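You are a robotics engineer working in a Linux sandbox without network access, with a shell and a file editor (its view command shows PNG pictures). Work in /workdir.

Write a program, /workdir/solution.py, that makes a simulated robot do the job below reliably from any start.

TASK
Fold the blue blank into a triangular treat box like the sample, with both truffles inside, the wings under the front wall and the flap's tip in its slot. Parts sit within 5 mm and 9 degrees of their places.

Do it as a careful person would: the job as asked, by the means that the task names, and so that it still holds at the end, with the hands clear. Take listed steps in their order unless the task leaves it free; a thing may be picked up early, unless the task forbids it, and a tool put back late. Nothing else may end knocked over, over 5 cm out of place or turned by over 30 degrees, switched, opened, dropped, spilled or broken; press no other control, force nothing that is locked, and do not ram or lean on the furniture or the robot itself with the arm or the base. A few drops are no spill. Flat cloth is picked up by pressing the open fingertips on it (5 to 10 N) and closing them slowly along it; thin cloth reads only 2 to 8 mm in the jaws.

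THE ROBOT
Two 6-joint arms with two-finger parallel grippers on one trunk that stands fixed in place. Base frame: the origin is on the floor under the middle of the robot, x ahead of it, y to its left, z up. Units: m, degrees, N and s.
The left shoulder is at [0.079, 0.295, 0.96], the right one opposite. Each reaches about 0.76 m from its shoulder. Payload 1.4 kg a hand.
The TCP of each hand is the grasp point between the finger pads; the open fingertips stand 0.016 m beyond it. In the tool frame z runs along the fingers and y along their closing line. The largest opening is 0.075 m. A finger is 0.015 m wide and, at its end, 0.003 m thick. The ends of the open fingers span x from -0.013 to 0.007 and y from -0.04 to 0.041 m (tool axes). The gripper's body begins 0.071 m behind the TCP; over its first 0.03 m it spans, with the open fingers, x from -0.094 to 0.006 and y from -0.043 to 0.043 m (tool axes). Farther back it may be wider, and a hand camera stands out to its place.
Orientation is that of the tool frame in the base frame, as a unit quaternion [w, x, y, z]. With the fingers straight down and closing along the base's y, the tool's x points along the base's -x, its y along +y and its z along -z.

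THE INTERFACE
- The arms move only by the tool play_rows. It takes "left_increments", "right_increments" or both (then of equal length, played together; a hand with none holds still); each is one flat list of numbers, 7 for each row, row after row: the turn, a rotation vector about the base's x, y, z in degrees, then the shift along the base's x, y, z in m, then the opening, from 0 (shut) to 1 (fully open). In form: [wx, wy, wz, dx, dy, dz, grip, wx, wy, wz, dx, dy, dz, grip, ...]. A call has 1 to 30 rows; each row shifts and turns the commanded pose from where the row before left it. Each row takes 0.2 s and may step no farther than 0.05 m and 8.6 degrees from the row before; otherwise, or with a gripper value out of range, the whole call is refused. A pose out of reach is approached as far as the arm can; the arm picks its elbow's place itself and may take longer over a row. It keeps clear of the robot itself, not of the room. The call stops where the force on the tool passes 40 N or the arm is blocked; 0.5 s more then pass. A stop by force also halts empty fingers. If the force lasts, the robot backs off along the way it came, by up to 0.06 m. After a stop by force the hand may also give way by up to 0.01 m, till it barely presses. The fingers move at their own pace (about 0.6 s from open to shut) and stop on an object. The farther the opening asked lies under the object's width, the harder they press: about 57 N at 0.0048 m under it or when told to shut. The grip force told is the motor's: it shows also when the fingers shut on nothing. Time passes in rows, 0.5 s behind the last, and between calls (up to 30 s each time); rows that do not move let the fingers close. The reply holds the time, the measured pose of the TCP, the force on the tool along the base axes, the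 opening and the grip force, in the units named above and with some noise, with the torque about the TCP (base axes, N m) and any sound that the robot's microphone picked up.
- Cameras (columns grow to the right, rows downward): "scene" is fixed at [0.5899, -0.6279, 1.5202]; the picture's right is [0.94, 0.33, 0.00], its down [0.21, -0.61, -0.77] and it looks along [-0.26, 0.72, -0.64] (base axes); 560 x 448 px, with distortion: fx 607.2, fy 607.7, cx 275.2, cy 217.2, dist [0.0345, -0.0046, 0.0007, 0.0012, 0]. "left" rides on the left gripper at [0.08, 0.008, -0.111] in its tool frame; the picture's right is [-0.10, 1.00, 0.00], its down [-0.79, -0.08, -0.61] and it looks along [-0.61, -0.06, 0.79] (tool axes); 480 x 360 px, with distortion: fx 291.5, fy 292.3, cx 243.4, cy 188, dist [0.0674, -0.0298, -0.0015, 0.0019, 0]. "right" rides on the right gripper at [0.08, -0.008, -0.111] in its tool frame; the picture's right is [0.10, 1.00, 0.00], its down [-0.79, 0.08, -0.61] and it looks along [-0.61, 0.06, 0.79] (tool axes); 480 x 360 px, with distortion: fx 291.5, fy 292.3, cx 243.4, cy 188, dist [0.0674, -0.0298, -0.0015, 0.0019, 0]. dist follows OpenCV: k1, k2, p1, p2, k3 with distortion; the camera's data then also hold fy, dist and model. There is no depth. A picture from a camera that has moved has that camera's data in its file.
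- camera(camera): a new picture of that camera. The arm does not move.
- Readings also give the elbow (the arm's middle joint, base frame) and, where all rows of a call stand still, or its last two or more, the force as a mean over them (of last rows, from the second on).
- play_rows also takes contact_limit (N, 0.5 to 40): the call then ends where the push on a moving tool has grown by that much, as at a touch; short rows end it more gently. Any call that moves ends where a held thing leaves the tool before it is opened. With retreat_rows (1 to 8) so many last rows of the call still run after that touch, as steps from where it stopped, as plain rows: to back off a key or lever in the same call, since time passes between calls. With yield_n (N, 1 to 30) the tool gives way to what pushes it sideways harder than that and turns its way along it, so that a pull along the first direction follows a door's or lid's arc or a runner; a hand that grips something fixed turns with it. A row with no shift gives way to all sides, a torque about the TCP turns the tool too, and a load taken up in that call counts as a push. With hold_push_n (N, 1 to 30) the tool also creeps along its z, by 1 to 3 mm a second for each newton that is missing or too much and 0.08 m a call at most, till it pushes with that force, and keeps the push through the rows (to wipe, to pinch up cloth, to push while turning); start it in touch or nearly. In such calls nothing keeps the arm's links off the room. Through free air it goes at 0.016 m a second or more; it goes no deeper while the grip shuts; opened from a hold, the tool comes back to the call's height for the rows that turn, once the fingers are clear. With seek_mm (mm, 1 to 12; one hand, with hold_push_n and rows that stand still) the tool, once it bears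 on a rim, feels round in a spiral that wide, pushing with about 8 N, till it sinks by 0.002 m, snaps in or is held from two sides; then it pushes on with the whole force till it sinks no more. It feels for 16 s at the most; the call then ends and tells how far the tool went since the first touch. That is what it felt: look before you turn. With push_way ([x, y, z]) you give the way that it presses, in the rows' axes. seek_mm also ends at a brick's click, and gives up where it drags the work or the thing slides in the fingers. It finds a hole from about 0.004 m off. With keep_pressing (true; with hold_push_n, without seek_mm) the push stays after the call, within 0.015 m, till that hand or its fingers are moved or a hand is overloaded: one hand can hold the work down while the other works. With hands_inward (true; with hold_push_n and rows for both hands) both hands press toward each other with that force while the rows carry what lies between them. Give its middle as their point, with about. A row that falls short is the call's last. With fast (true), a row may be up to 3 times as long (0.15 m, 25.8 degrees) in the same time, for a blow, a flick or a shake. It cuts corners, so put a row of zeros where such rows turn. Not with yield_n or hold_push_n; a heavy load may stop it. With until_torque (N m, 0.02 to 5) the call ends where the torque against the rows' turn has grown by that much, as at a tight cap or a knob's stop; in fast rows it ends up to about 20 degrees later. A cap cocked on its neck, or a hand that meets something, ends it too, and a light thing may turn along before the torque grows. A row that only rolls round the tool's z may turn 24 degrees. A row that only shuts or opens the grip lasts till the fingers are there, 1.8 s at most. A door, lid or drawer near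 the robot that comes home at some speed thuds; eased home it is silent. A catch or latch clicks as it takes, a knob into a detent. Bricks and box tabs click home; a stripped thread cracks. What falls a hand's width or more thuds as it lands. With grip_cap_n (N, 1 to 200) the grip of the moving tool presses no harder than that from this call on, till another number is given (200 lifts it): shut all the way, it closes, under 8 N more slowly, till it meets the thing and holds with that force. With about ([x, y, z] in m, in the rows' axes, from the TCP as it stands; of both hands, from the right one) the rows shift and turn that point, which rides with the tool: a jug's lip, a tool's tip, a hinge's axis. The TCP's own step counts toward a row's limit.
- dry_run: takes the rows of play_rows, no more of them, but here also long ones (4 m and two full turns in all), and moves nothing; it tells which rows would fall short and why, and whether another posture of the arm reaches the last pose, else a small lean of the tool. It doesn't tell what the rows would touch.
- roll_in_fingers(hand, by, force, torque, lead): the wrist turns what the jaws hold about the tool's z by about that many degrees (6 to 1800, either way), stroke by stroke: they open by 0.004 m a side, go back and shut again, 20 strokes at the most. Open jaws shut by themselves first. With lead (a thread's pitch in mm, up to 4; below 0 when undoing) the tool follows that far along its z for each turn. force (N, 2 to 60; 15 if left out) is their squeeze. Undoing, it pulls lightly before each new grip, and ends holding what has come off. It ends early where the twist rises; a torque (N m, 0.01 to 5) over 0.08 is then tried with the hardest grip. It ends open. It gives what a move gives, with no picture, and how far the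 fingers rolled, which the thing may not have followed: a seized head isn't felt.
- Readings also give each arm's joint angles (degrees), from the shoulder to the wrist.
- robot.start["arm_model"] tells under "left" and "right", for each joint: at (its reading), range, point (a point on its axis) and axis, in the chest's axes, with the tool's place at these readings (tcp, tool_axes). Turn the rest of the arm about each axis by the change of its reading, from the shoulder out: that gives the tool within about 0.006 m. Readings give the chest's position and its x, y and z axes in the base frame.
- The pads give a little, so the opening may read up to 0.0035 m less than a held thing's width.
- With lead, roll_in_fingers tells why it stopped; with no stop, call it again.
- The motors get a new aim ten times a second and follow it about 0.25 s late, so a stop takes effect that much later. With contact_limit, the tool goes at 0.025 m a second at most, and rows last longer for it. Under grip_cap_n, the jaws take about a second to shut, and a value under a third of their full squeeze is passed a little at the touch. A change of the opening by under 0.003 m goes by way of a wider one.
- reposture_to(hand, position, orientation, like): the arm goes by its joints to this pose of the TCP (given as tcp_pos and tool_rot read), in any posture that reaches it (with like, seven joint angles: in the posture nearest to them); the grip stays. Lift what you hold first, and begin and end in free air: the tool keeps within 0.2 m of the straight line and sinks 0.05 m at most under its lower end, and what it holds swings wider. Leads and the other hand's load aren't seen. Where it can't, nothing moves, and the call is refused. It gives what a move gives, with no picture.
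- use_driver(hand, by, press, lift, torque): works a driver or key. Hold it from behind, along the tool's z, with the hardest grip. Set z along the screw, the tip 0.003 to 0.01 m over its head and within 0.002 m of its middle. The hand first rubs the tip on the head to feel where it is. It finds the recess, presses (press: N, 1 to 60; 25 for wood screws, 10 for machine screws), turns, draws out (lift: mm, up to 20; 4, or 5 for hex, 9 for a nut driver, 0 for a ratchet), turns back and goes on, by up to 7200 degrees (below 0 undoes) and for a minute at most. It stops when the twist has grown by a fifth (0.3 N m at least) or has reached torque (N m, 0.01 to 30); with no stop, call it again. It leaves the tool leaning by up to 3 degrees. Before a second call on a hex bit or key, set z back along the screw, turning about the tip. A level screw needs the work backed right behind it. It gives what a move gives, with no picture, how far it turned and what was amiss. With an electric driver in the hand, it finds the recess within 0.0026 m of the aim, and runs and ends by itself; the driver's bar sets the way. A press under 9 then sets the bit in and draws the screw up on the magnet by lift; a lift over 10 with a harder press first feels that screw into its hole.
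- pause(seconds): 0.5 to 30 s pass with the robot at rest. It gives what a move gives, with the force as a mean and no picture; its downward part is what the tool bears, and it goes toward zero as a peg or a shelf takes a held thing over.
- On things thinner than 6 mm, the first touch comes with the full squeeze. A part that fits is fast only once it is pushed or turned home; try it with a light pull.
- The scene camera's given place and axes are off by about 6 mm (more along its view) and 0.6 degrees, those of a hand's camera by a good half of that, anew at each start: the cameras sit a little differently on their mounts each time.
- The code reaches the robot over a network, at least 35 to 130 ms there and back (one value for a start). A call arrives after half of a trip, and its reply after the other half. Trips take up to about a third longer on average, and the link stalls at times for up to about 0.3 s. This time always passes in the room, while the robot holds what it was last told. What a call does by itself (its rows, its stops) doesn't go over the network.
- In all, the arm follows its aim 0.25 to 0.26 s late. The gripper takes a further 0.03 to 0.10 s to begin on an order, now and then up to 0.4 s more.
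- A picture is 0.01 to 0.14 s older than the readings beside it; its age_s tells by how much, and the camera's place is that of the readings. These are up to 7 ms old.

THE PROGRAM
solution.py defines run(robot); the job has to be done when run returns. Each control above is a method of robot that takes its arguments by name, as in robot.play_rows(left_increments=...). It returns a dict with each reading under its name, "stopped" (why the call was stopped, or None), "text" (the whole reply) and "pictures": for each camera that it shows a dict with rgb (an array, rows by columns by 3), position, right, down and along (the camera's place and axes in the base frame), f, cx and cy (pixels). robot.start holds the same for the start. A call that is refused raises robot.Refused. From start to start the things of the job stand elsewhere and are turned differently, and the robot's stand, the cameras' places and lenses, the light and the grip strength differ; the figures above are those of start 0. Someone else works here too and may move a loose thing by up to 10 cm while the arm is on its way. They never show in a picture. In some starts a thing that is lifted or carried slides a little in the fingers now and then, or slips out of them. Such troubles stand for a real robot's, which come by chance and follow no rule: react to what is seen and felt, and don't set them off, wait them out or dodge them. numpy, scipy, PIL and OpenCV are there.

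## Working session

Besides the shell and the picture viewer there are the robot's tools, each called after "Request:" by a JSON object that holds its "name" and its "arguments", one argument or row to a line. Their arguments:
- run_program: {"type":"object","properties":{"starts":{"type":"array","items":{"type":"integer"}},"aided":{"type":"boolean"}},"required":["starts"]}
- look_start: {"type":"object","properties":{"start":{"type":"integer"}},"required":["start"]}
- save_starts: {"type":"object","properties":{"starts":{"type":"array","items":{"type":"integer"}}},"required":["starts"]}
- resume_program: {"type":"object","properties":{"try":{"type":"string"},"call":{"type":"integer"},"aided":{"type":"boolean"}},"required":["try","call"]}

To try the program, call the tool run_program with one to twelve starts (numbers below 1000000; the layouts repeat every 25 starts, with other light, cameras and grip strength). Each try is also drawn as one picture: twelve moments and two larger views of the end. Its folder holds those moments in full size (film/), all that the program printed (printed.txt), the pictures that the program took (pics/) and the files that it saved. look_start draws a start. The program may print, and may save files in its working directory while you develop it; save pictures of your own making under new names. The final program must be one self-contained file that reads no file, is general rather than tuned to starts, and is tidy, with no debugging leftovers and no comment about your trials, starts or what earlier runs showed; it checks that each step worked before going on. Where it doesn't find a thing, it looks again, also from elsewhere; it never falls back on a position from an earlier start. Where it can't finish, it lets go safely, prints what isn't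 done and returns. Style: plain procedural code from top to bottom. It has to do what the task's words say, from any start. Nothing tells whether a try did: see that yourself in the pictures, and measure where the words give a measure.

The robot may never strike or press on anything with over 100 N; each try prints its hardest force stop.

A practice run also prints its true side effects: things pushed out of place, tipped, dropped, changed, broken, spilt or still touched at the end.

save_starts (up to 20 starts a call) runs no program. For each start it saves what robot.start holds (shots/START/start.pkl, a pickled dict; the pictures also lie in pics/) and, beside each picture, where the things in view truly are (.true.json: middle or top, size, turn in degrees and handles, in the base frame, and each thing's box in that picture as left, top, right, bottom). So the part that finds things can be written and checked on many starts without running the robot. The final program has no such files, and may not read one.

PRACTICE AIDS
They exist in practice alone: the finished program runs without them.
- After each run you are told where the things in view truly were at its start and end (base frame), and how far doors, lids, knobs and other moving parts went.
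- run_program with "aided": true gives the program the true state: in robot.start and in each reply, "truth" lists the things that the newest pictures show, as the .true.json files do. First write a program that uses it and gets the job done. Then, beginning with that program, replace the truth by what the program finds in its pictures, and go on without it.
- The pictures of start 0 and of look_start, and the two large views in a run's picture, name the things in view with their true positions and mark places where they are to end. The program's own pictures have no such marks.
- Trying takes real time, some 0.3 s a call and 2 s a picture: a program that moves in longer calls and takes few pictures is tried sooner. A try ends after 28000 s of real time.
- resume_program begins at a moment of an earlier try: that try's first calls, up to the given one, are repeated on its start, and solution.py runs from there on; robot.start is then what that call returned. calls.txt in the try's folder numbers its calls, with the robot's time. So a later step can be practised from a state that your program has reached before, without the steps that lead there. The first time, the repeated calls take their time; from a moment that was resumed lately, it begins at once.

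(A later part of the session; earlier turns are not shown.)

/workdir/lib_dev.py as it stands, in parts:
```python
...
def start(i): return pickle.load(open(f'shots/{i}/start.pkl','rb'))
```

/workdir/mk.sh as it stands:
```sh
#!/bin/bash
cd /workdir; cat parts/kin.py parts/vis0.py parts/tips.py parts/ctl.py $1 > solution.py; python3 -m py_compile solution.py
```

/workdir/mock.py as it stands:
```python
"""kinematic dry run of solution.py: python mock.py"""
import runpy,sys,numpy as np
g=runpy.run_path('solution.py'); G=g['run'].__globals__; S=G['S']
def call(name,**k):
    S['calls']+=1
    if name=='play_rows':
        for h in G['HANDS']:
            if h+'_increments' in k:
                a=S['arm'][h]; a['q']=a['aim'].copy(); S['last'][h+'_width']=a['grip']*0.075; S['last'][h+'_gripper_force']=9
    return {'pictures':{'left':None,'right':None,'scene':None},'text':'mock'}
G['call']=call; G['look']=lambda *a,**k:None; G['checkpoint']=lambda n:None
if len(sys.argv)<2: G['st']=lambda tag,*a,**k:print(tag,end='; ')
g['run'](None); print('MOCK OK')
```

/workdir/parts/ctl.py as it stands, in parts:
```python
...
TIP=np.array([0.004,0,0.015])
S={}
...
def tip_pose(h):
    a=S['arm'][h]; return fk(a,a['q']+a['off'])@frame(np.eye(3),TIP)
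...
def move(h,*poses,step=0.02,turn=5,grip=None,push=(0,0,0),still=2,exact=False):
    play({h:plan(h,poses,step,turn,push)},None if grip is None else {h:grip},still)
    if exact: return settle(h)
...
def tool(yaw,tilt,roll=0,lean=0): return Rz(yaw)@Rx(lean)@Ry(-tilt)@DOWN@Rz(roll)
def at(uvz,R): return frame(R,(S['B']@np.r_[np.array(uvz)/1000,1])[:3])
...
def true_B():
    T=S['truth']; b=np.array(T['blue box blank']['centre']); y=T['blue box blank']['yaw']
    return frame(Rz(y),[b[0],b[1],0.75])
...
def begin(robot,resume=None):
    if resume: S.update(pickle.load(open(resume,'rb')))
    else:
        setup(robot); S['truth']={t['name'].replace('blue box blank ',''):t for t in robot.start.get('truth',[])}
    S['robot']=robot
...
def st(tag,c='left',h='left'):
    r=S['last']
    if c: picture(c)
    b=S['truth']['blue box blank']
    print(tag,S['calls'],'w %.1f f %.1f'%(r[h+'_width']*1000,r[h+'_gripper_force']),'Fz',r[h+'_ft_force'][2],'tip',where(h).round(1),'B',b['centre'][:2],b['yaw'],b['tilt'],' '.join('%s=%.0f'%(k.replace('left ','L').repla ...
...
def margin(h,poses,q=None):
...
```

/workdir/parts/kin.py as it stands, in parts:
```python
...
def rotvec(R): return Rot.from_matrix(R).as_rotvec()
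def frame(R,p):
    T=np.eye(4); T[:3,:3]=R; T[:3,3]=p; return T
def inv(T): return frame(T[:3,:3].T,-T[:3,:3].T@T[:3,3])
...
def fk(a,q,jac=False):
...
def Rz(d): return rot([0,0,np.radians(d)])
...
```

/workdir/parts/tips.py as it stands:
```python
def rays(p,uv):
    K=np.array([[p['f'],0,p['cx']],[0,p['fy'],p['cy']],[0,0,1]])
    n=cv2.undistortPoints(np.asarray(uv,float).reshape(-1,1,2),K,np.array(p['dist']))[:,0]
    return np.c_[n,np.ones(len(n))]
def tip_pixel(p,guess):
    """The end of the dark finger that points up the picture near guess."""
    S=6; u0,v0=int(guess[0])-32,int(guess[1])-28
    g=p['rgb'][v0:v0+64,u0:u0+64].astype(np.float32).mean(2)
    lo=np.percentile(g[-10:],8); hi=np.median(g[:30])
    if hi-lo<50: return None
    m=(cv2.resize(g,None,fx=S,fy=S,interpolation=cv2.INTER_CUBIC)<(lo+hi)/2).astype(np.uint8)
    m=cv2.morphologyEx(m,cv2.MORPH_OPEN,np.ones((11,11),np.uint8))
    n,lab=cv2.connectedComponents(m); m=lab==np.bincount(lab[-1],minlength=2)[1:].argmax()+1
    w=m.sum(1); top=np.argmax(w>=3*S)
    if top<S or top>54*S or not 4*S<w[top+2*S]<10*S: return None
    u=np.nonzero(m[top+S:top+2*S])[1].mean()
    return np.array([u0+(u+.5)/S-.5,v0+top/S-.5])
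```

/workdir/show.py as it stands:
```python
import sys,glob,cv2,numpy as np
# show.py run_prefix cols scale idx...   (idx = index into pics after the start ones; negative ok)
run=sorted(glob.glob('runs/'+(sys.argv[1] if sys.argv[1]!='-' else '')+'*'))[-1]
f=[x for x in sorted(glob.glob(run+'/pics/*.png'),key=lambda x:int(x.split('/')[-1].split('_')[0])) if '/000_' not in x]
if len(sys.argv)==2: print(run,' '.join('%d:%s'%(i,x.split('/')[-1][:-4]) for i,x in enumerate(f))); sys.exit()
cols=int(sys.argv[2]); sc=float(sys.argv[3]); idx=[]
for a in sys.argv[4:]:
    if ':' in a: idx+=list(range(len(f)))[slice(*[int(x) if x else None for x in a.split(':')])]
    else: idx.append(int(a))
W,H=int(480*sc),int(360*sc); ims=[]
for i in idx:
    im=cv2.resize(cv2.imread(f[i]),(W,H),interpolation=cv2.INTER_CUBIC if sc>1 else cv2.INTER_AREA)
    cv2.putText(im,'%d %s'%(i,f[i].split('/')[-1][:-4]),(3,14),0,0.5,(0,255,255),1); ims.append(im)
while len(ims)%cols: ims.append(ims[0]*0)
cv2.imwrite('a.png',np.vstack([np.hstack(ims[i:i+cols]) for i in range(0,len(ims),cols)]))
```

Request:
{"name": "resume_program", "arguments": {
  "try": "runs/024_start17",
  "call": 66,
  "aided": true
}}

```text
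start 17: the program ran to its end; ended at 267 s after 46 calls; force stops 0; side effects: wedge front is still touched; picture: runs/026_start17/film.png
truly, at the start (base frame, m): blue box blank middle [0.421, 0.11, 0.751], turned 6.0 degrees; gold truffle middle [0.416, -0.143, 0.764], turned -86.0 degrees; gold truffle middle [0.423, -0.214, 0.764], turned -85.0 degrees; blue box blank left end middle [0.352, 0.104, 0.751], turned to 0.0 degrees (shut 90.0, open 0.0); blue box blank left wing middle [0.342, 0.076, 0.751], turned to 0.0 degrees (shut 90.0, open 0.0); blue box blank back middle [0.414, 0.181, 0.751], turned to 0.0 degrees (shut 120.0, open 0.0); blue box blank front middle [0.428, 0.042, 0.751], turned to 0.0 degrees (shut 120.0, open 0.0); blue box blank flap middle [0.408, 0.234, 0.751], turned to 0.0 degrees (shut 120.0, open 0.0); blue box blank right end middle [0.49, 0.118, 0.751], turned to 0.0 degrees (shut 90.0, open 0.0); blue box blank tip middle [0.405, 0.265, 0.751], turned to 0.0 degrees (shut 90.0, open 0.0); blue box blank right wing middle [0.506, 0.093, 0.751], turned to 0.0 degrees (shut 90.0, open 0.0); ruler middle [0.42, -0.58, 0.751], turned -10.0 degrees; finished sample box middle [0.474, 0.365, 0.782], turned -92.0 degrees; truffle dish middle [0.42, -0.185, 0.754], turned -85.0 degrees; base of the mint box middle [0.673, 0.093, 0.774], turned to -0.0 degrees (shut 0.0, open 19.0); right side of the mint box middle [0.677, 0.058, 0.766], turned to 0.0 degrees (shut 0.0, open 19.0)
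truly, at the end (base frame, m): blue box blank middle [0.381, 0.072, 0.751], turned 32.0 degrees; gold truffle middle [0.416, -0.143, 0.764], turned -86.0 degrees; gold truffle middle [0.423, -0.214, 0.764], turned -85.0 degrees; blue box blank front middle [0.402, 0.04, 0.785], turned to 84.2 degrees (shut 120.0, open 0.0); blue box blank left end middle [0.322, 0.036, 0.751], turned to 1.3 degrees (shut 90.0, open 0.0); blue box blank left wing middle [0.326, 0.006, 0.752], turned to 0.5 degrees (shut 90.0, open 0.0); blue box blank right end middle [0.439, 0.11, 0.751], turned to 1.3 degrees (shut 90.0, open 0.0); blue box blank right wing middle [0.465, 0.094, 0.752], turned to 0.1 degrees (shut 90.0, open 0.0); blue box blank back middle [0.343, 0.132, 0.751], turned to 0.4 degrees (shut 120.0, open 0.0); blue box blank flap middle [0.315, 0.177, 0.751], turned to 0.2 degrees (shut 120.0, open 0.0); blue box blank tip middle [0.298, 0.204, 0.752], turned to 0.1 degrees (shut 90.0, open 0.0); truffle dish middle [0.42, -0.185, 0.754], turned -85.0 degrees; finished sample box middle [0.474, 0.365, 0.782], turned -92.0 degrees; right side of the mint box middle [0.677, 0.058, 0.766], turned to 0.0 degrees (shut 0.0, open 19.0); base of the mint box middle [0.673, 0.093, 0.774], turned to -0.0 degrees (shut 0.0, open 19.0); front of the mint box middle [0.696, 0.071, 0.78], turned to -0.0 degrees (shut 0.0, open 19.0)
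truly, parts that move: blue box blank left end turns from 90 (shut) to 0 (open) degrees: 0 at the start, 0 to 2.5 on the way, 1.3 at the end; blue box blank left wing turns from 90 (shut) to 0 (open) degrees: 0 at the start, 0 to 0.5 on the way, 0.5 at the end; blue box blank back turns from 120 (shut) to 0 (open) degrees: 0 at the start, 0 to 1.1 on the way, 0.4 at the end; blue box blank front turns from 120 (shut) to 0 (open) degrees: 0 at the start, 0 to 152 on the way, 84.2 at the end; blue box blank flap turns from 120 (shut) to 0 (open) degrees: 0 at the start, 0 to 0.3 on the way, 0.2 at the end; blue box blank right end turns from 90 (shut) to 0 (open) degrees: 0 at the start, 0 to 1.6 on the way, 1.3 at the end; blue box blank tip turns from 90 (shut) to 0 (open) degrees: 0 at the start, 0 to 0.2 on the way, 0.1 at the end; blue box blank right wing turns from 90 (shut) to 0 (open) degrees: 0 at the start, 0 to 0.1 on the way, 0.1 at the end
at 70 68 w 0.4 f 59.9 Fz 0.5 tip [-17.6 -55.2  52.7] B [0.397, 0.09] 22.0 0 front=70
open 71 w 28.3 f 0.0 Fz 2.8 tip [-14.7 -77.8  39.1] B [0.423, 0.121] 6.0 0 front=33
at 90 74 w 0.2 f 56.9 Fz 1.8 tip [-15.1 -31.1  60.7] B [0.377, 0.073] 34.0 0 front=89
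open 77 w 28.3 f 0.0 Fz -1.9 tip [-15.9 -72.4  44.4] B [0.416, 0.123] 9.0 0 front=44
at 105 80 w 0.2 f 58.9 Fz 4.1 tip [ -5.3 -11.   61.8] B [0.365, 0.066] 45.0 2 Lend=2 front=103
open 83 w 28.3 f 0.0 Fz -0.4 tip [-14.  -65.9  51.6] B [0.408, 0.11] 15.0 0 front=53
later 85 w 28.3 f 0.1 Fz -0.3 tip [-14.  -67.2  52.4] B [0.408, 0.11] 15.0 0 front=53
at 120 88 w 0.2 f 58.1 Fz 2.2 tip [-8.  -4.7 56.2] B [0.359, 0.035] 54.0 1 Lend=2 front=121
open 92 w 28.3 f 0.1 Fz -0.6 tip [-12.7 -58.4  58.1] B [0.4, 0.098] 21.0 0 front=67
at 135 95 w 0.2 f 58.6 Fz 2.6 tip [-14.6   7.1  43.9] B [0.358, 0.026] 54.0 0 front=138
open 98 w 28.3 f 0.0 Fz -0.2 tip [-12.7 -50.8  63.4] B [0.393, 0.083] 27.0 0 front=77
at 148 101 w 0.2 f 58.4 Fz 2.8 tip [-16.5  14.1  32.5] B [0.36, 0.022] 53.0 0 front=152
open 104 w 28.1 f 0.1 Fz -0.9 tip [-13.7 -43.3  64.9] B [0.387, 0.068] 32.0 0 front=84
at 120 107 w 0.2 f 58.8 Fz 1.7 tip [-9.7 -5.2 54.9] B [0.361, 0.03] 54.0 0 Lend=2 front=124
open 111 w 28.3 f 0.2 Fz 0.0 tip [-15.9 -42.3  64.8] B [0.384, 0.068] 32.0 0 front=84
```

```bash
cd /workdir
cat > e4.py <<'EOF'
def rows_to(h,poses):
    a=S['arm'][h]; T=fk(a,a['cmd']); rows=[]
    for P in poses:
        N=P@frame(np.eye(3),-TIP); rows+=[*np.degrees(rotvec(N[:3,:3]@T[:3,:3].T)),*(N-T)[:3,3],a['grip']]; T=N
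    return [float(x) for x in rows]
def run(robot):
    begin(robot)
    S['B']=frame(Rz(0),[0.43,0.03,0.75])
    move('right',at([0,-200,200],tool(30,20)),grip=0); move('left',at([0,200,200],tool(-30,20)),grip=0.6)
    for rt,rr in ((55,90),(55,-90),(40,0),(45,90)):
        R=at([0,-28,40],tool(90,rt,rr))
        for lt,lr in((0,90),(0,-90),(15,90),(15,-90),(30,90),(30,-90),(45,90),(30,0)):
            vs=list(range(160,-21,-10))
            L=[at([0,v,70],tool(-90,lt,lr)) for v in vs]
            r=call('dry_run',right_increments=rows_to('right',[R]*len(L)),left_increments=rows_to('left',L))
            print((rt,rr),(lt,lr),round(margin('right',[R])),round(margin('left',L[-3:-2])),r['text'][:330].replace('\n',' | '))
EOF
./mk.sh e4.py; python mock.py 2>&1 | grep -v '^ ' | cut -c1-50 | head -40
```

```text
Traceback (most recent call last):
AttributeError: 'NoneType' object has no attribute
```

Request:
{"name": "run_program", "arguments": {
  "starts": [17]
}}

```text
start 17: the program ran to its end; ended at 10 s after 34 calls; force stops 0; side effects: none; picture: runs/027_start17/film.png
truly, at the start (base frame, m): blue box blank middle [0.421, 0.11, 0.751], turned 6.0 degrees; gold truffle middle [0.416, -0.143, 0.764], turned -86.0 degrees; gold truffle middle [0.423, -0.214, 0.764], turned -85.0 degrees; blue box blank left end middle [0.352, 0.104, 0.751], turned to 0.0 degrees (shut 90.0, open 0.0); blue box blank left wing middle [0.342, 0.076, 0.751], turned to 0.0 degrees (shut 90.0, open 0.0); blue box blank back middle [0.414, 0.181, 0.751], turned to 0.0 degrees (shut 120.0, open 0.0); blue box blank front middle [0.428, 0.042, 0.751], turned to 0.0 degrees (shut 120.0, open 0.0); blue box blank flap middle [0.408, 0.234, 0.751],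 turned to 0.0 degrees (shut 120.0, open 0.0); blue box blank right end middle [0.49, 0.118, 0.751], turned to 0.0 degrees (shut 90.0, open 0.0); blue box blank tip middle [0.405, 0.265, 0.751], turned to 0.0 degrees (shut 90.0, open 0.0); blue box blank right wing middle [0.506, 0.093, 0.751], turned to 0.0 degrees (shut 90.0, open 0.0); ruler middle [0.42, -0.58, 0.751], turned -10.0 degrees; finished sample box middle [0.474, 0.365, 0.782], turned -92.0 degrees; truffle dish middle [0.42, -0.185, 0.754], turned -85.0 degrees; base of the mint box middle [0.673, 0.093, 0.774], turned to -0.0 degrees (shut 0.0, open 19.0); right side of the mint box middle [0.677, 0.058, 0.766], turned to 0.0 degrees (shut 0.0, open 19.0)
truly, at the end (base frame, m): blue box blank middle [0.421, 0.11, 0.751], turned 6.0 degrees; gold truffle middle [0.416, -0.143, 0.764], turned -86.0 degrees; gold truffle middle [0.423, -0.214, 0.764], turned -85.0 degrees; truffle dish middle [0.42, -0.185, 0.754], turned -85.0 degrees; blue box blank flap middle [0.408, 0.234, 0.751], turned to 0.0 degrees (shut 120.0, open 0.0); blue box blank tip middle [0.405, 0.265, 0.751], turned to 0.0 degrees (shut 90.0, open 0.0); blue box blank back middle [0.414, 0.181, 0.751], turned to 0.0 degrees (shut 120.0, open 0.0); finished sample box middle [0.474, 0.365, 0.782], turned -92.0 degrees; blue box blank right end middle [0.49, 0.118, 0.751], turned to 0.0 degrees (shut 90.0, open 0.0); blue box blank left end middle [0.352, 0.104, 0.751], turned to 0.0 degrees (shut 90.0, open 0.0); blue box blank right wing middle [0.506, 0.093, 0.751], turned to 0.0 degrees (shut 90.0, open 0.0); blue box blank left wing middle [0.342, 0.076, 0.751], turned to 0.0 degrees (shut 90.0, open 0.0); blue box blank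 front middle [0.428, 0.042, 0.751], turned to 0.0 degrees (shut 120.0, open 0.0); long blue card offcut middle [0.611, 0.371, 0.75], its own corners [[0.585, 0.423, 0.75], [0.61, 0.332, 0.75], [0.636, 0.356, 0.75], [0.636, 0.356, 0.75]], 100% lying open; blue card snippet middle [0.634, -0.32, 0.75], turned -70.0 degrees; base of the mint box middle [0.673, 0.093, 0.774], turned to -0.0 degrees (shut 0.0, open 19.0)
truly, parts that move: blue box blank left end turns from 90 (shut) to 0 (open) degrees: 0 at the start, 0 to 0 on the way, 0 at the end; blue box blank left wing turns from 90 (shut) to 0 (open) degrees: 0 at the start, 0 to 0 on the way, 0 at the end; blue box blank back turns from 120 (shut) to 0 (open) degrees: 0 at the start, 0 to 0 on the way, 0 at the end; blue box blank front turns from 120 (shut) to 0 (open) degrees: 0 at the start, 0 to 0 on the way, 0 at the end; blue box blank flap turns from 120 (shut) to 0 (open) degrees: 0 at the start, 0 to 0 on the way, 0 at the end; blue box blank right end turns from 90 (shut) to 0 (open) degrees: 0 at the start, 0 to 0 on the way, 0 at the end; blue box blank tip turns from 90 (shut) to 0 (open) degrees: 0 at the start, 0 to 0 on the way, 0 at the end; blue box blank right wing turns from 90 (shut) to 0 (open) degrees: 0 at the start, 0 to 0 on the way, 0 at the end
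 pose from here)
(40, 0) (0, -90) 55 16 left hand would fall short: row 18, 19 (row 18: the arm would meet the other arm; short by 0.008 m and 0.0 degrees; another posture of the arm reaches the last pose)
(40, 0) (15, 90) 55 -26 left hand would fall short: row 1, 2, 3, 4, 5, 6, 7, 8, 9, 10, 11, 12, 13, 14, 15, 16, 17, 18, 19 (row 1: joint 6 at its end (1 is at the shoulder); short by 0.043 m and 48.0 degrees; no clear posture reaches the last pose from here)
(40, 0) (15, -90) 55 33 every row is in reach
(40, 0) (30, 90) 55 -29 left hand would fall short: row 1, 2, 3, 4, 5, 6, 7, 8, 9, 10, 11, 12, 13, 14, 15, 16, 17, 18, 19 (row 1: joint 6 at its end (1 is at the shoulder); short by 0.045 m and 49.0 degrees; no clear posture reaches the last pose from here)
(40, 0) (30, -90) 55 47 every row is in reach
(40, 0) (45, 90) 55 -30 left hand would fall short: row 1, 2, 3, 4, 5, 6, 7, 8, 9, 10, 11, 12, 13, 14, 15, 16, 17, 18, 19 (row 1: joint 6 at its end (1 is at the shoulder); short by 0.045 m and 47.0 degrees; no clear posture reaches the last pose from here; it does with the tool turned by [-21.0, -15.0, 15.0] degrees about the base axes)
(40, 0) (30, 0) 55 51 every row is in reach
(45, 90) (0, 90) 47 -22 left hand would fall short: row 1, 2, 3, 4, 5, 6, 7, 8, 9, 10, 11, 12, 13, 14, 15, 16, 17, 18, 19 (row 1: joint 6 at its end (1 is at the shoulder); short by 0.039 m and 45.0 degrees; no clear posture reaches the last pose from here)
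(45, 90) (0, -90) 47 16 every row is in reach
(45, 90) (15, 90) 47 -26 left hand would fall short: row 1, 2, 3, 4, 5, 6, 7, 8, 9, 10, 11, 12, 13, 14, 15, 16, 17, 18, 19 (row 1: joint 6 at its end (1 is at the shoulder); short by 0.043 m and 48.0 degrees; no clear posture reaches the last pose from here)
(45, 90) (15, -90) 47 33 every row is in reach
(45, 90) (30, 90) 47 -29 left hand would fall short: row 1, 2, 3, 4, 5, 6, 7, 8, 9, 10, 11, 12, 13, 14, 15, 16, 17, 18, 19 (row 1: joint 6 at its end (1 is at the shoulder); short by 0.045 m and 49.0 degrees; no clear posture reaches the last pose from here)
(45, 90) (30, -90) 47 47 every row is in reach
(45, 90) (45, 90) 47 -30 left hand would fall short: row 1, 2, 3, 4, 5, 6, 7, 8, 9, 10, 11, 12, 13, 14, 15, 16, 17, 18, 19 (row 1: joint 6 at its end (1 is at the shoulder); short by 0.045 m and 47.0 degrees; no clear posture reaches the last pose from here; it does with the tool turned by [-21.0, -15.0, 15.0] degrees about the base axes)
(45, 90) (30, 0) 47 51 every row is in reach
```

```bash
cd /workdir; sed -E 's/row ([0-9]+, )+([0-9]+) \(/(/' runs/027_start17/printed.txt | grep -v ', 90) -\?[0-9]* -[23]' | cut -c1-150
```

```text
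(55, 90) (0, -90) 38 16 every row is in reach
(55, 90) (15, -90) 38 33 every row is in reach
(55, 90) (30, -90) 38 47 every row is in reach
(55, 90) (30, 0) 38 51 every row is in reach
(55, -90) (0, -90) -22 16 right hand would fall short: (row 1: joint 6 at its end (1 is at the shoulder); short by 0.025 m and 18.0 degrees; no clear 
(55, -90) (15, -90) -22 33 right hand would fall short: (row 1: joint 6 at its end (1 is at the shoulder); short by 0.025 m and 18.0 degrees; no clear
(55, -90) (30, -90) -22 47 right hand would fall short: (row 1: joint 6 at its end (1 is at the shoulder); short by 0.025 m and 18.0 degrees; no clear
(55, -90) (30, 0) -22 51 right hand would fall short: (row 1: joint 6 at its end (1 is at the shoulder); short by 0.025 m and 18.0 degrees; no clear p
(40, 0) (0, -90) 55 16 left hand would fall short: (row 18: the arm would meet the other arm; short by 0.008 m and 0.0 degrees; another posture of the
(40, 0) (15, -90) 55 33 every row is in reach
(40, 0) (30, -90) 55 47 every row is in reach
(40, 0) (30, 0) 55 51 every row is in reach
(45, 90) (0, -90) 47 16 every row is in reach
(45, 90) (15, -90) 47 33 every row is in reach
(45, 90) (30, -90) 47 47 every row is in reach
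(45, 90) (30, 0) 47 51 every row is in reach
```

```bash
cd /workdir
python show.py 026; python show.py 026 3 1 0 1 5 8 12 14
```

```text
runs/026_start17 0:086_right 1:088_right 2:092_right 3:096_right 4:100_right 5:103_right 6:107_right 7:110_right 8:113_right 9:118_right 10:122_right 11:125_right 12:129_right 13:132_right 14:136_right 15:141_right
```

View /workdir/a.png

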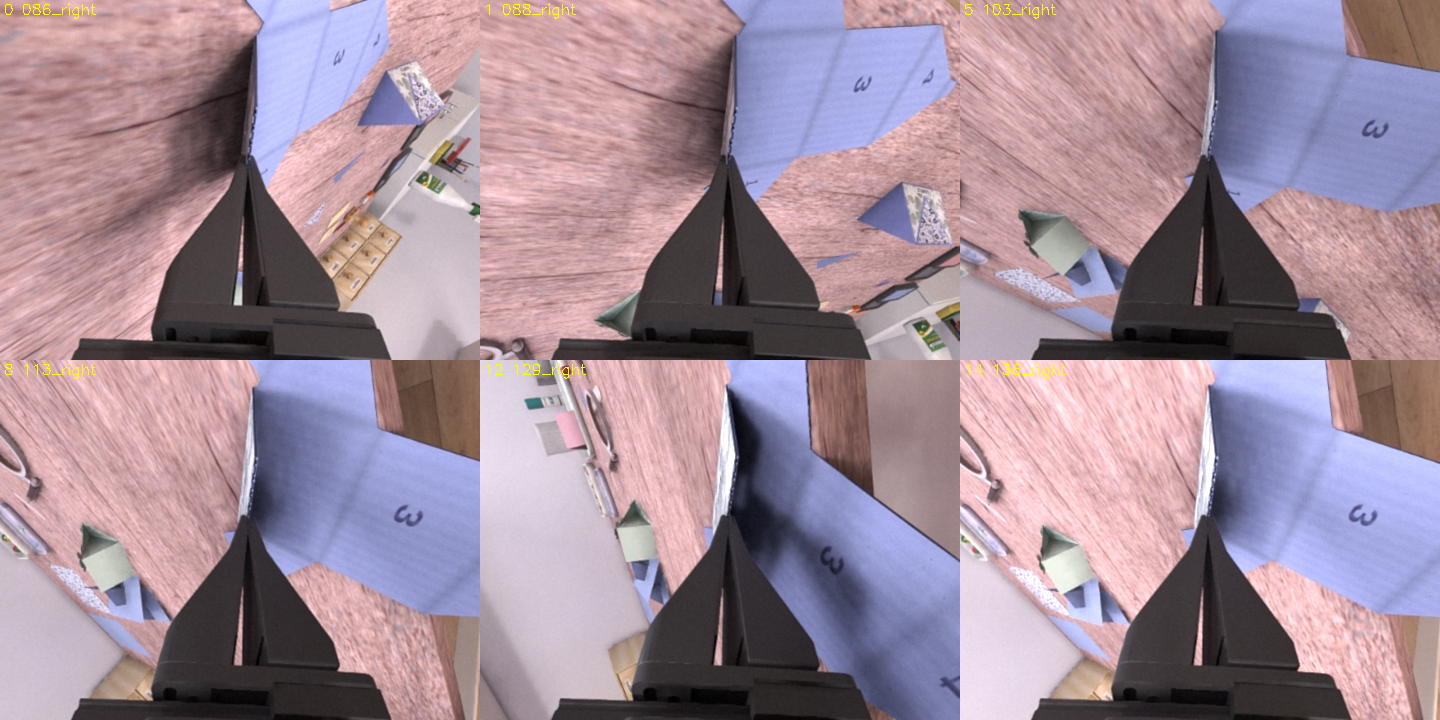

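```bash
cd /workdir; cat lib_dev.py; python - <<'EOF'
from lib_dev import *
import numpy as np,json,glob
for i in range(25):
    T=[]
    for f in glob.glob('shots/%d/pics/*.true.json'%i): T+=json.load(open(f))['things']
    g=lambda n:[t for t in T if t['name']==n]
    b=g('blue box blank')[0]; d=g('truffle dish'); s=g('finished sample box'); m=g('base of the mint box')
    f=lambda t:'%.2f %.2f %4.0f'%(t[0]['centre'][0],t[0]['centre'][1],t[0].get('yaw',0)) if t else '   -   '
    print(i,'| B',f([b]),'| D',f(d),'| S',f(s),'| mint',f(m)[:10],'|',sorted({t['name'] for t in T if 'centre' in t and t['centre'][2]>0.745 and t['centre'][0]<0.66 and -0.3<t['centre'][1]<0.45 and not any(k in t['name'] for k in('blank','truffle','sample','mint'))}))
EOF
```

```text
import pickle,json,numpy as np,glob
def truth(i):
    T=[]
    for c in ['scene','left','right']:
        for t in json.load(open(f'shots/{i}/pics/000_{c}.true.json'))['things']:
            t=dict(t); t.pop('box',None)
            if t not in T: T.append(t)
    return T
def start(i): return pickle.load(open(f'shots/{i}/start.pkl','rb'))
0 | B 0.47 0.19   14 | D 0.44 -0.03  -72 | S    -    | mint 0.67 0.24  | []
1 | B 0.52 0.09   20 | D 0.51 -0.17 -111 | S 0.58 0.42  -93 | mint    -    | []
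2 | B 0.50 0.16  -24 | D    -    | S 0.51 0.51  -70 | mint    -    | []
3 | B 0.49 0.09    5 | D 0.43 -0.18  -84 | S 0.48 0.36 -120 | mint    -    | ['long blue card offcut']
4 | B 0.53 0.09    8 | D    -    | S 0.58 0.41  -86 | mint    -    | []
5 | B 0.48 0.14   26 | D 0.50 -0.13  -72 | S 0.53 0.46  -71 | mint    -    | []
6 | B 0.54 0.10  -16 | D 0.49 -0.12  -87 | S 0.56 0.46  -88 | mint 0.72 0.14  | []
7 | B 0.49 0.09    3 | D 0.41 -0.15  -84 | S 0.51 0.42  -90 | mint 0.67 0.09  | []
8 | B 0.55 0.14   24 | D 0.45 -0.13 -109 | S 0.49 0.43  -57 | mint    -    | []
9 | B 0.52 0.01   32 | D 0.52 -0.24  -79 | S 0.55 0.32 -102 | mint    -    | []
10 | B 0.47 0.16   18 | D 0.51 -0.08  -90 | S 0.57 0.49 -118 | mint 0.72 0.19  | []
11 | B 0.51 0.15   18 | D    -    | S 0.52 0.48 -105 | mint    -    | []
12 | B 0.56 0.21   14 | D    -    | S 0.60 0.49  -80 | mint    -    | []
13 | B 0.46 0.22   30 | D 0.48 -0.02  -92 | S 0.53 0.53  -82 | mint    -    | []
14 | B 0.49 0.21   36 | D 0.46 -0.02 -106 | S 0.44 0.55  -94 | mint 0.67 0.24  | []
15 | B 0.55 0.16   37 | D 0.53 -0.13 -104 | S 0.59 0.44  -67 | mint    -    | []
16 | B 0.50 0.08    1 | D 0.45 -0.13  -98 | S 0.51 0.41  -74 | mint    -    | []
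17 | B 0.42 0.11    6 | D 0.42 -0.18  -85 | S 0.47 0.36  -92 | mint 0.67 0.09  | []
18 | B 0.52 0.04    5 | D 0.51 -0.25 -109 | S 0.55 0.33  -58 | mint    -    | []
19 | B 0.50 0.05  -17 | D 0.51 -0.18  -83 | S 0.49 0.40  -68 | mint    -    | []
20 | B 0.56 0.15    6 | D 0.47 -0.12  -86 | S 0.58 0.41  -90 | mint 0.72 0.14  | []
21 | B 0.47 0.19   12 | D    -    | S 0.53 0.48 -110 | mint    -    | []
22 | B 0.48 0.20  -25 | D 0.49 -0.07 -109 | S    -    | mint    -    | []
23 | B 0.48 0.17   17 | D    -    | S 0.50 0.49 -111 | mint    -    | []
24 | B 0.49 0.11    4 | D    -    | S 0.51 0.44 -101 | mint    -    | []
```

```bash
cd /workdir
cat > e5.py <<'EOF'
def run(robot):
    begin(robot,'/workdir/runs/007_start17/ck_cal.pkl')
    h='left'
    for press,d,yaw in ((4,(0,30),0),(8,(30,0),0),(8,(0,-30),0),(4,(-30,0),0),(6,(0,0),40),(6,(0,0),-40)):
        S['B']=true_B(); y0=np.degrees(np.arctan2(S['B'][1,0],S['B'][0,0]))
        move(h,at([0,0,20],tool(y0,5)),grip=1); move(h,at([0,0,0],tool(y0,5)),step=0.005,push=(0,0,-press)); st('down')
        f=np.r_[d,0]/30*press*0.4
        move(h,at([*d,0],tool(y0+yaw,5)),step=0.005,turn=4,push=S['B'][:3,:3]@f+(0,0,-press),still=3); st('drag %s'%(S['last']['left_ft_force'],))
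        T=inv(S['B'])@true_B(); print('   blank moved',T[:2,3]*1000,np.degrees(np.arctan2(T[1,0],T[0,0])).round(1),'hand yaw',np.degrees(rotvec(tip_pose(h)[:3,:3]@tool(y0,5).T)).round(1))
        move(h,frame(tip_pose(h)[:3,:3],tip_pose(h)[:3,3]+[0,0,0.02]))
EOF
./mk.sh e5.py; python mock.py 2>&1 | tail -1; python - <<'EOF'
from lib_dev import *
import cv2
for i in range(0,40,2):
    r=start(i); o=[]
    for c in('scene','left','right'):
        a=r['pictures'][c]['rgb'].astype(np.float32); b=cv2.GaussianBlur((a[...,2]-a[...,0])/(a.sum(2)+30),(0,0),1); m=a.max(2)>95
        h,e=np.histogram(b[m],np.arange(-.25,.3,.01)); blue=b[m&(b>0.06)]
        o.append('%5.2f %5.2f %5d'%(e[h[:24].argmax()]+.005,np.median(blue) if len(blue) else 0,len(blue)))
    print(i,' | '.join(o))
EOF
```

```text
MOCK OK
0 -0.08  0.09  9159 | -0.09  0.09 14173 | -0.06  0.00     0
2 -0.08  0.10 12147 | -0.08  0.10  6563 | -0.04  0.00     0
4 -0.07  0.10  8145 | -0.08  0.10  4460 | -0.06  0.06    15
6 -0.05  0.12 12462 | -0.08  0.09  8682 | -0.07  0.10  7038
8 -0.08  0.09  7841 | -0.06  0.11  8053 | -0.08  0.00     0
10 -0.08  0.10  6480 | -0.10  0.08 18439 | -0.08  0.00     0
12 -0.02  0.14 12395 | -0.06  0.12  4577 | -0.05  0.00     0
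14 -0.02  0.15 15923 | -0.07  0.10 13754 | -0.06  0.00     0
16 -0.13  0.06  2250 | -0.10  0.08  5993 | -0.08  0.08  9365
18 -0.06  0.11 10015 | -0.10  0.07  4451 | -0.04  0.00     0
20 -0.10  0.08 10241 | -0.09  0.08  8653 | -0.08  0.10  3631
22 -0.06  0.12  5522 | -0.05  0.12 10202 | -0.04  0.00     0
24 -0.09  0.09 10443 | -0.09  0.09  6732 | -0.08  0.07     7
26 -0.03  0.13 11475 | -0.11  0.10  4619 | -0.11  0.00     0
28 -0.08  0.09  9660 | -0.08  0.10  6713 | -0.13  0.00     0
30 -0.05  0.12 11890 | -0.06  0.11 11258 | -0.05  0.00     0
32 -0.06  0.11 15075 | -0.09  0.09  5593 | -0.04  0.13 10132
34 -0.07  0.10  9387 | -0.19  0.06    73 | -0.07  0.07  3945
36 -0.06  0.11 13733 | -0.05  0.10  6453 | -0.05  0.00     0
38 -0.09  0.08  7889 | -0.07  0.10 13257 | -0.09  0.00     0
```

Request:
{"name": "resume_program", "arguments": {
  "try": "runs/007_start17",
  "call": 19,
  "aided": true
}}

```text
start 17: the program ran to its end; ended at 77 s after 36 calls; force stops 0; side effects: none; picture: runs/028_start17/film.png
truly, at the start (base frame, m): blue box blank middle [0.421, 0.11, 0.751], turned 6.0 degrees; gold truffle middle [0.416, -0.143, 0.764], turned -86.0 degrees; gold truffle middle [0.423, -0.214, 0.764], turned -85.0 degrees; blue box blank left end middle [0.352, 0.104, 0.751], turned to 0.0 degrees (shut 90.0, open 0.0); blue box blank left wing middle [0.342, 0.076, 0.751], turned to 0.0 degrees (shut 90.0, open 0.0); blue box blank back middle [0.414, 0.181, 0.751], turned to 0.0 degrees (shut 120.0, open 0.0); blue box blank front middle [0.428, 0.042, 0.751], turned to 0.0 degrees (shut 120.0, open 0.0); blue box blank flap middle [0.408, 0.234, 0.751], turned to 0.0 degrees (shut 120.0, open 0.0); blue box blank right end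 middle [0.49, 0.118, 0.751], turned to 0.0 degrees (shut 90.0, open 0.0); blue box blank tip middle [0.405, 0.265, 0.751], turned to 0.0 degrees (shut 90.0, open 0.0); blue box blank right wing middle [0.506, 0.093, 0.751], turned to 0.0 degrees (shut 90.0, open 0.0); ruler middle [0.42, -0.58, 0.751], turned -10.0 degrees; finished sample box middle [0.474, 0.365, 0.782], turned -92.0 degrees; truffle dish middle [0.42, -0.185, 0.754], turned -85.0 degrees; base of the mint box middle [0.673, 0.093, 0.774], turned to -0.0 degrees (shut 0.0, open 19.0); right side of the mint box middle [0.677, 0.058, 0.766], turned to 0.0 degrees (shut 0.0, open 19.0)
truly, at the end (base frame, m): blue box blank middle [0.426, 0.091, 0.751], turned 6.0 degrees; gold truffle middle [0.416, -0.143, 0.764], turned -86.0 degrees; gold truffle middle [0.423, -0.214, 0.764], turned -85.0 degrees; blue box blank right end middle [0.495, 0.099, 0.751], turned to 0.4 degrees (shut 90.0, open 0.0); blue box blank front middle [0.434, 0.023, 0.751], turned to 0.1 degrees (shut 120.0, open 0.0); blue box blank right wing middle [0.511, 0.074, 0.751], turned to 0.0 degrees (shut 90.0, open 0.0); blue box blank back middle [0.419, 0.162, 0.751], turned to -0.0 degrees (shut 120.0, open 0.0); blue box blank left end middle [0.357, 0.084, 0.751], turned to 0.5 degrees (shut 90.0, open 0.0); blue box blank left wing middle [0.347, 0.056, 0.751], turned to 0.0 degrees (shut 90.0, open 0.0); blue box blank flap middle [0.413, 0.215, 0.751], turned to 0.5 degrees (shut 120.0, open 0.0); blue box blank tip middle [0.41, 0.246, 0.751], turned to -0.0 degrees (shut 90.0, open 0.0); truffle dish middle [0.42, -0.185, 0.754], turned -85.0 degrees; base of the mint box middle [0.673, 0.093, 0.774], turned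 to -0.0 degrees (shut 0.0, open 19.0); right side of the mint box middle [0.677, 0.058, 0.766], turned to 0.0 degrees (shut 0.0, open 19.0); front of the mint box middle [0.696, 0.071, 0.78], turned to -0.0 degrees (shut 0.0, open 19.0); right back gusset of the mint box middle [0.693, 0.048, 0.75], turned to -0.1 degrees (shut 0.0, open 90.0)
truly, parts that move: blue box blank left end turns from 90 (shut) to 0 (open) degrees: 0 at the start, 0 to 0.5 on the way, 0.5 at the end; blue box blank left wing turns from 90 (shut) to 0 (open) degrees: 0 at the start, 0 to 0 on the way, 0 at the end; blue box blank back turns from 120 (shut) to 0 (open) degrees: 0 at the start, 0 to 0 on the way, -0 at the end; blue box blank front turns from 120 (shut) to 0 (open) degrees: 0 at the start, 0 to 0.4 on the way, 0.1 at the end; blue box blank flap turns from 120 (shut) to 0 (open) degrees: 0 at the start, 0 to 0.5 on the way, 0.5 at the end; blue box blank right end turns from 90 (shut) to 0 (open) degrees: 0 at the start, 0 to 0.4 on the way, 0.4 at the end; blue box blank tip turns from 90 (shut) to 0 (open) degrees: 0 at the start, 0 to 0 on the way, -0 at the end; blue box blank right wing turns from 90 (shut) to 0 (open) degrees: 0 at the start, 0 to 0 on the way, 0 at the end
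down 22 w 74.3 f 0.0 Fz 6.6 tip [-5.6  3.5  0.8] B [0.421, 0.11] 6.0 0 
drag [5.0, -4.7, 2.2] 24 w 74.3 f 0.0 Fz 2.2 tip [-2.6 28.6  0.9] B [0.42, 0.129] 6.0 0 
   blank moved [ 0.9915 19.0004] 0.0 hand yaw [-0.3  0.5  0.2]
down 28 w 74.3 f 0.1 Fz 11.4 tip [-7.9  5.8  0.4] B [0.42, 0.129] 6.0 0 
drag [-9.3, 1.5, 7.7] 30 w 74.5 f 0.1 Fz 7.7 tip [22.1  0.5 -0.6] B [0.441, 0.126] 7.0 0 
   blank moved [20.5714 -5.1787] 1.0 hand yaw [-0.3  1.3 -0.4]
down 34 w 74.3 f 0.1 Fz 10.7 tip [-7.8  5.6  0.1] B [0.442, 0.126] 7.0 0 
drag [-6.4, 6.7, 8.7] 36 w 74.3 f 0.1 Fz 8.7 tip [ -2.9 -30.4   0.1] B [0.45, 0.096] 6.0 0 
   blank moved [  4.2843 -30.7513] -1.0 hand yaw [-0.5  0.5 -0.5]
down 40 w 74.5 f 0.1 Fz 6.5 tip [-2.6  2.6  0.5] B [0.45, 0.095] 6.0 0 
drag [6.9, -1.7, 2.7] 42 w 74.5 f 0.1 Fz 2.7 tip [-28.6  -1.2   1.2] B [0.425, 0.09] 6.0 0 
   blank moved [-25.3857  -2.3594] 0.0 hand yaw [-0.4 -0.2  0.1]
down 46 w 74.3 f 0.0 Fz 10.5 tip [-4.6  3.5  0.5] B [0.425, 0.09] 6.0 0 
drag [2.8, -3.3, 4.8] 48 w 74.3 f 0.0 Fz 4.8 tip [-19.3  -1.1   2.5] B [0.43, 0.091] 6.0 0 
   blank moved [5.0771 0.4719] 0.0 hand yaw [ 1.   3.5 37.9]
down 52 w 74.3 f 0.2 Fz 9.4 tip [-4.5  3.1  0.6] B [0.431, 0.092] 7.0 0 
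drag [-1.3, 2.2, 5.7] 54 w 74.5 f 0.0 Fz 5.7 tip [12.8 -7.9  0.9] B [0.427, 0.091] 6.0 0 
   blank moved [-4.0921 -0.5051] -1.0 hand yaw [ -0.8  -3.2 -39.2]
```

```bash
cd /workdir && ls && cat mk.sh && wc -l parts/*.py
```

```text
__pycache__
a.png
an1.py
an2.py
an3.py
an4.py
an5.py
an6.py
b.png
ba.py
e1.py
e2.py
e3.py
e4.py
e5.py
geo.py
lib_dev.py
m0.png
m12.png
m18.png
m6.png
mk.sh
mock.py
obs.pkl
parts
pics
rect.py
runs
shots
show.py
solution.py
start0
top.py
#!/bin/bash
cd /workdir; cat parts/kin.py parts/vis0.py parts/tips.py parts/ctl.py $1 > solution.py; python3 -m py_compile solution.py
  161 parts/ctl.py
   41 parts/kin.py
   17 parts/tips.py
   62 parts/vis0.py
  281 total
```

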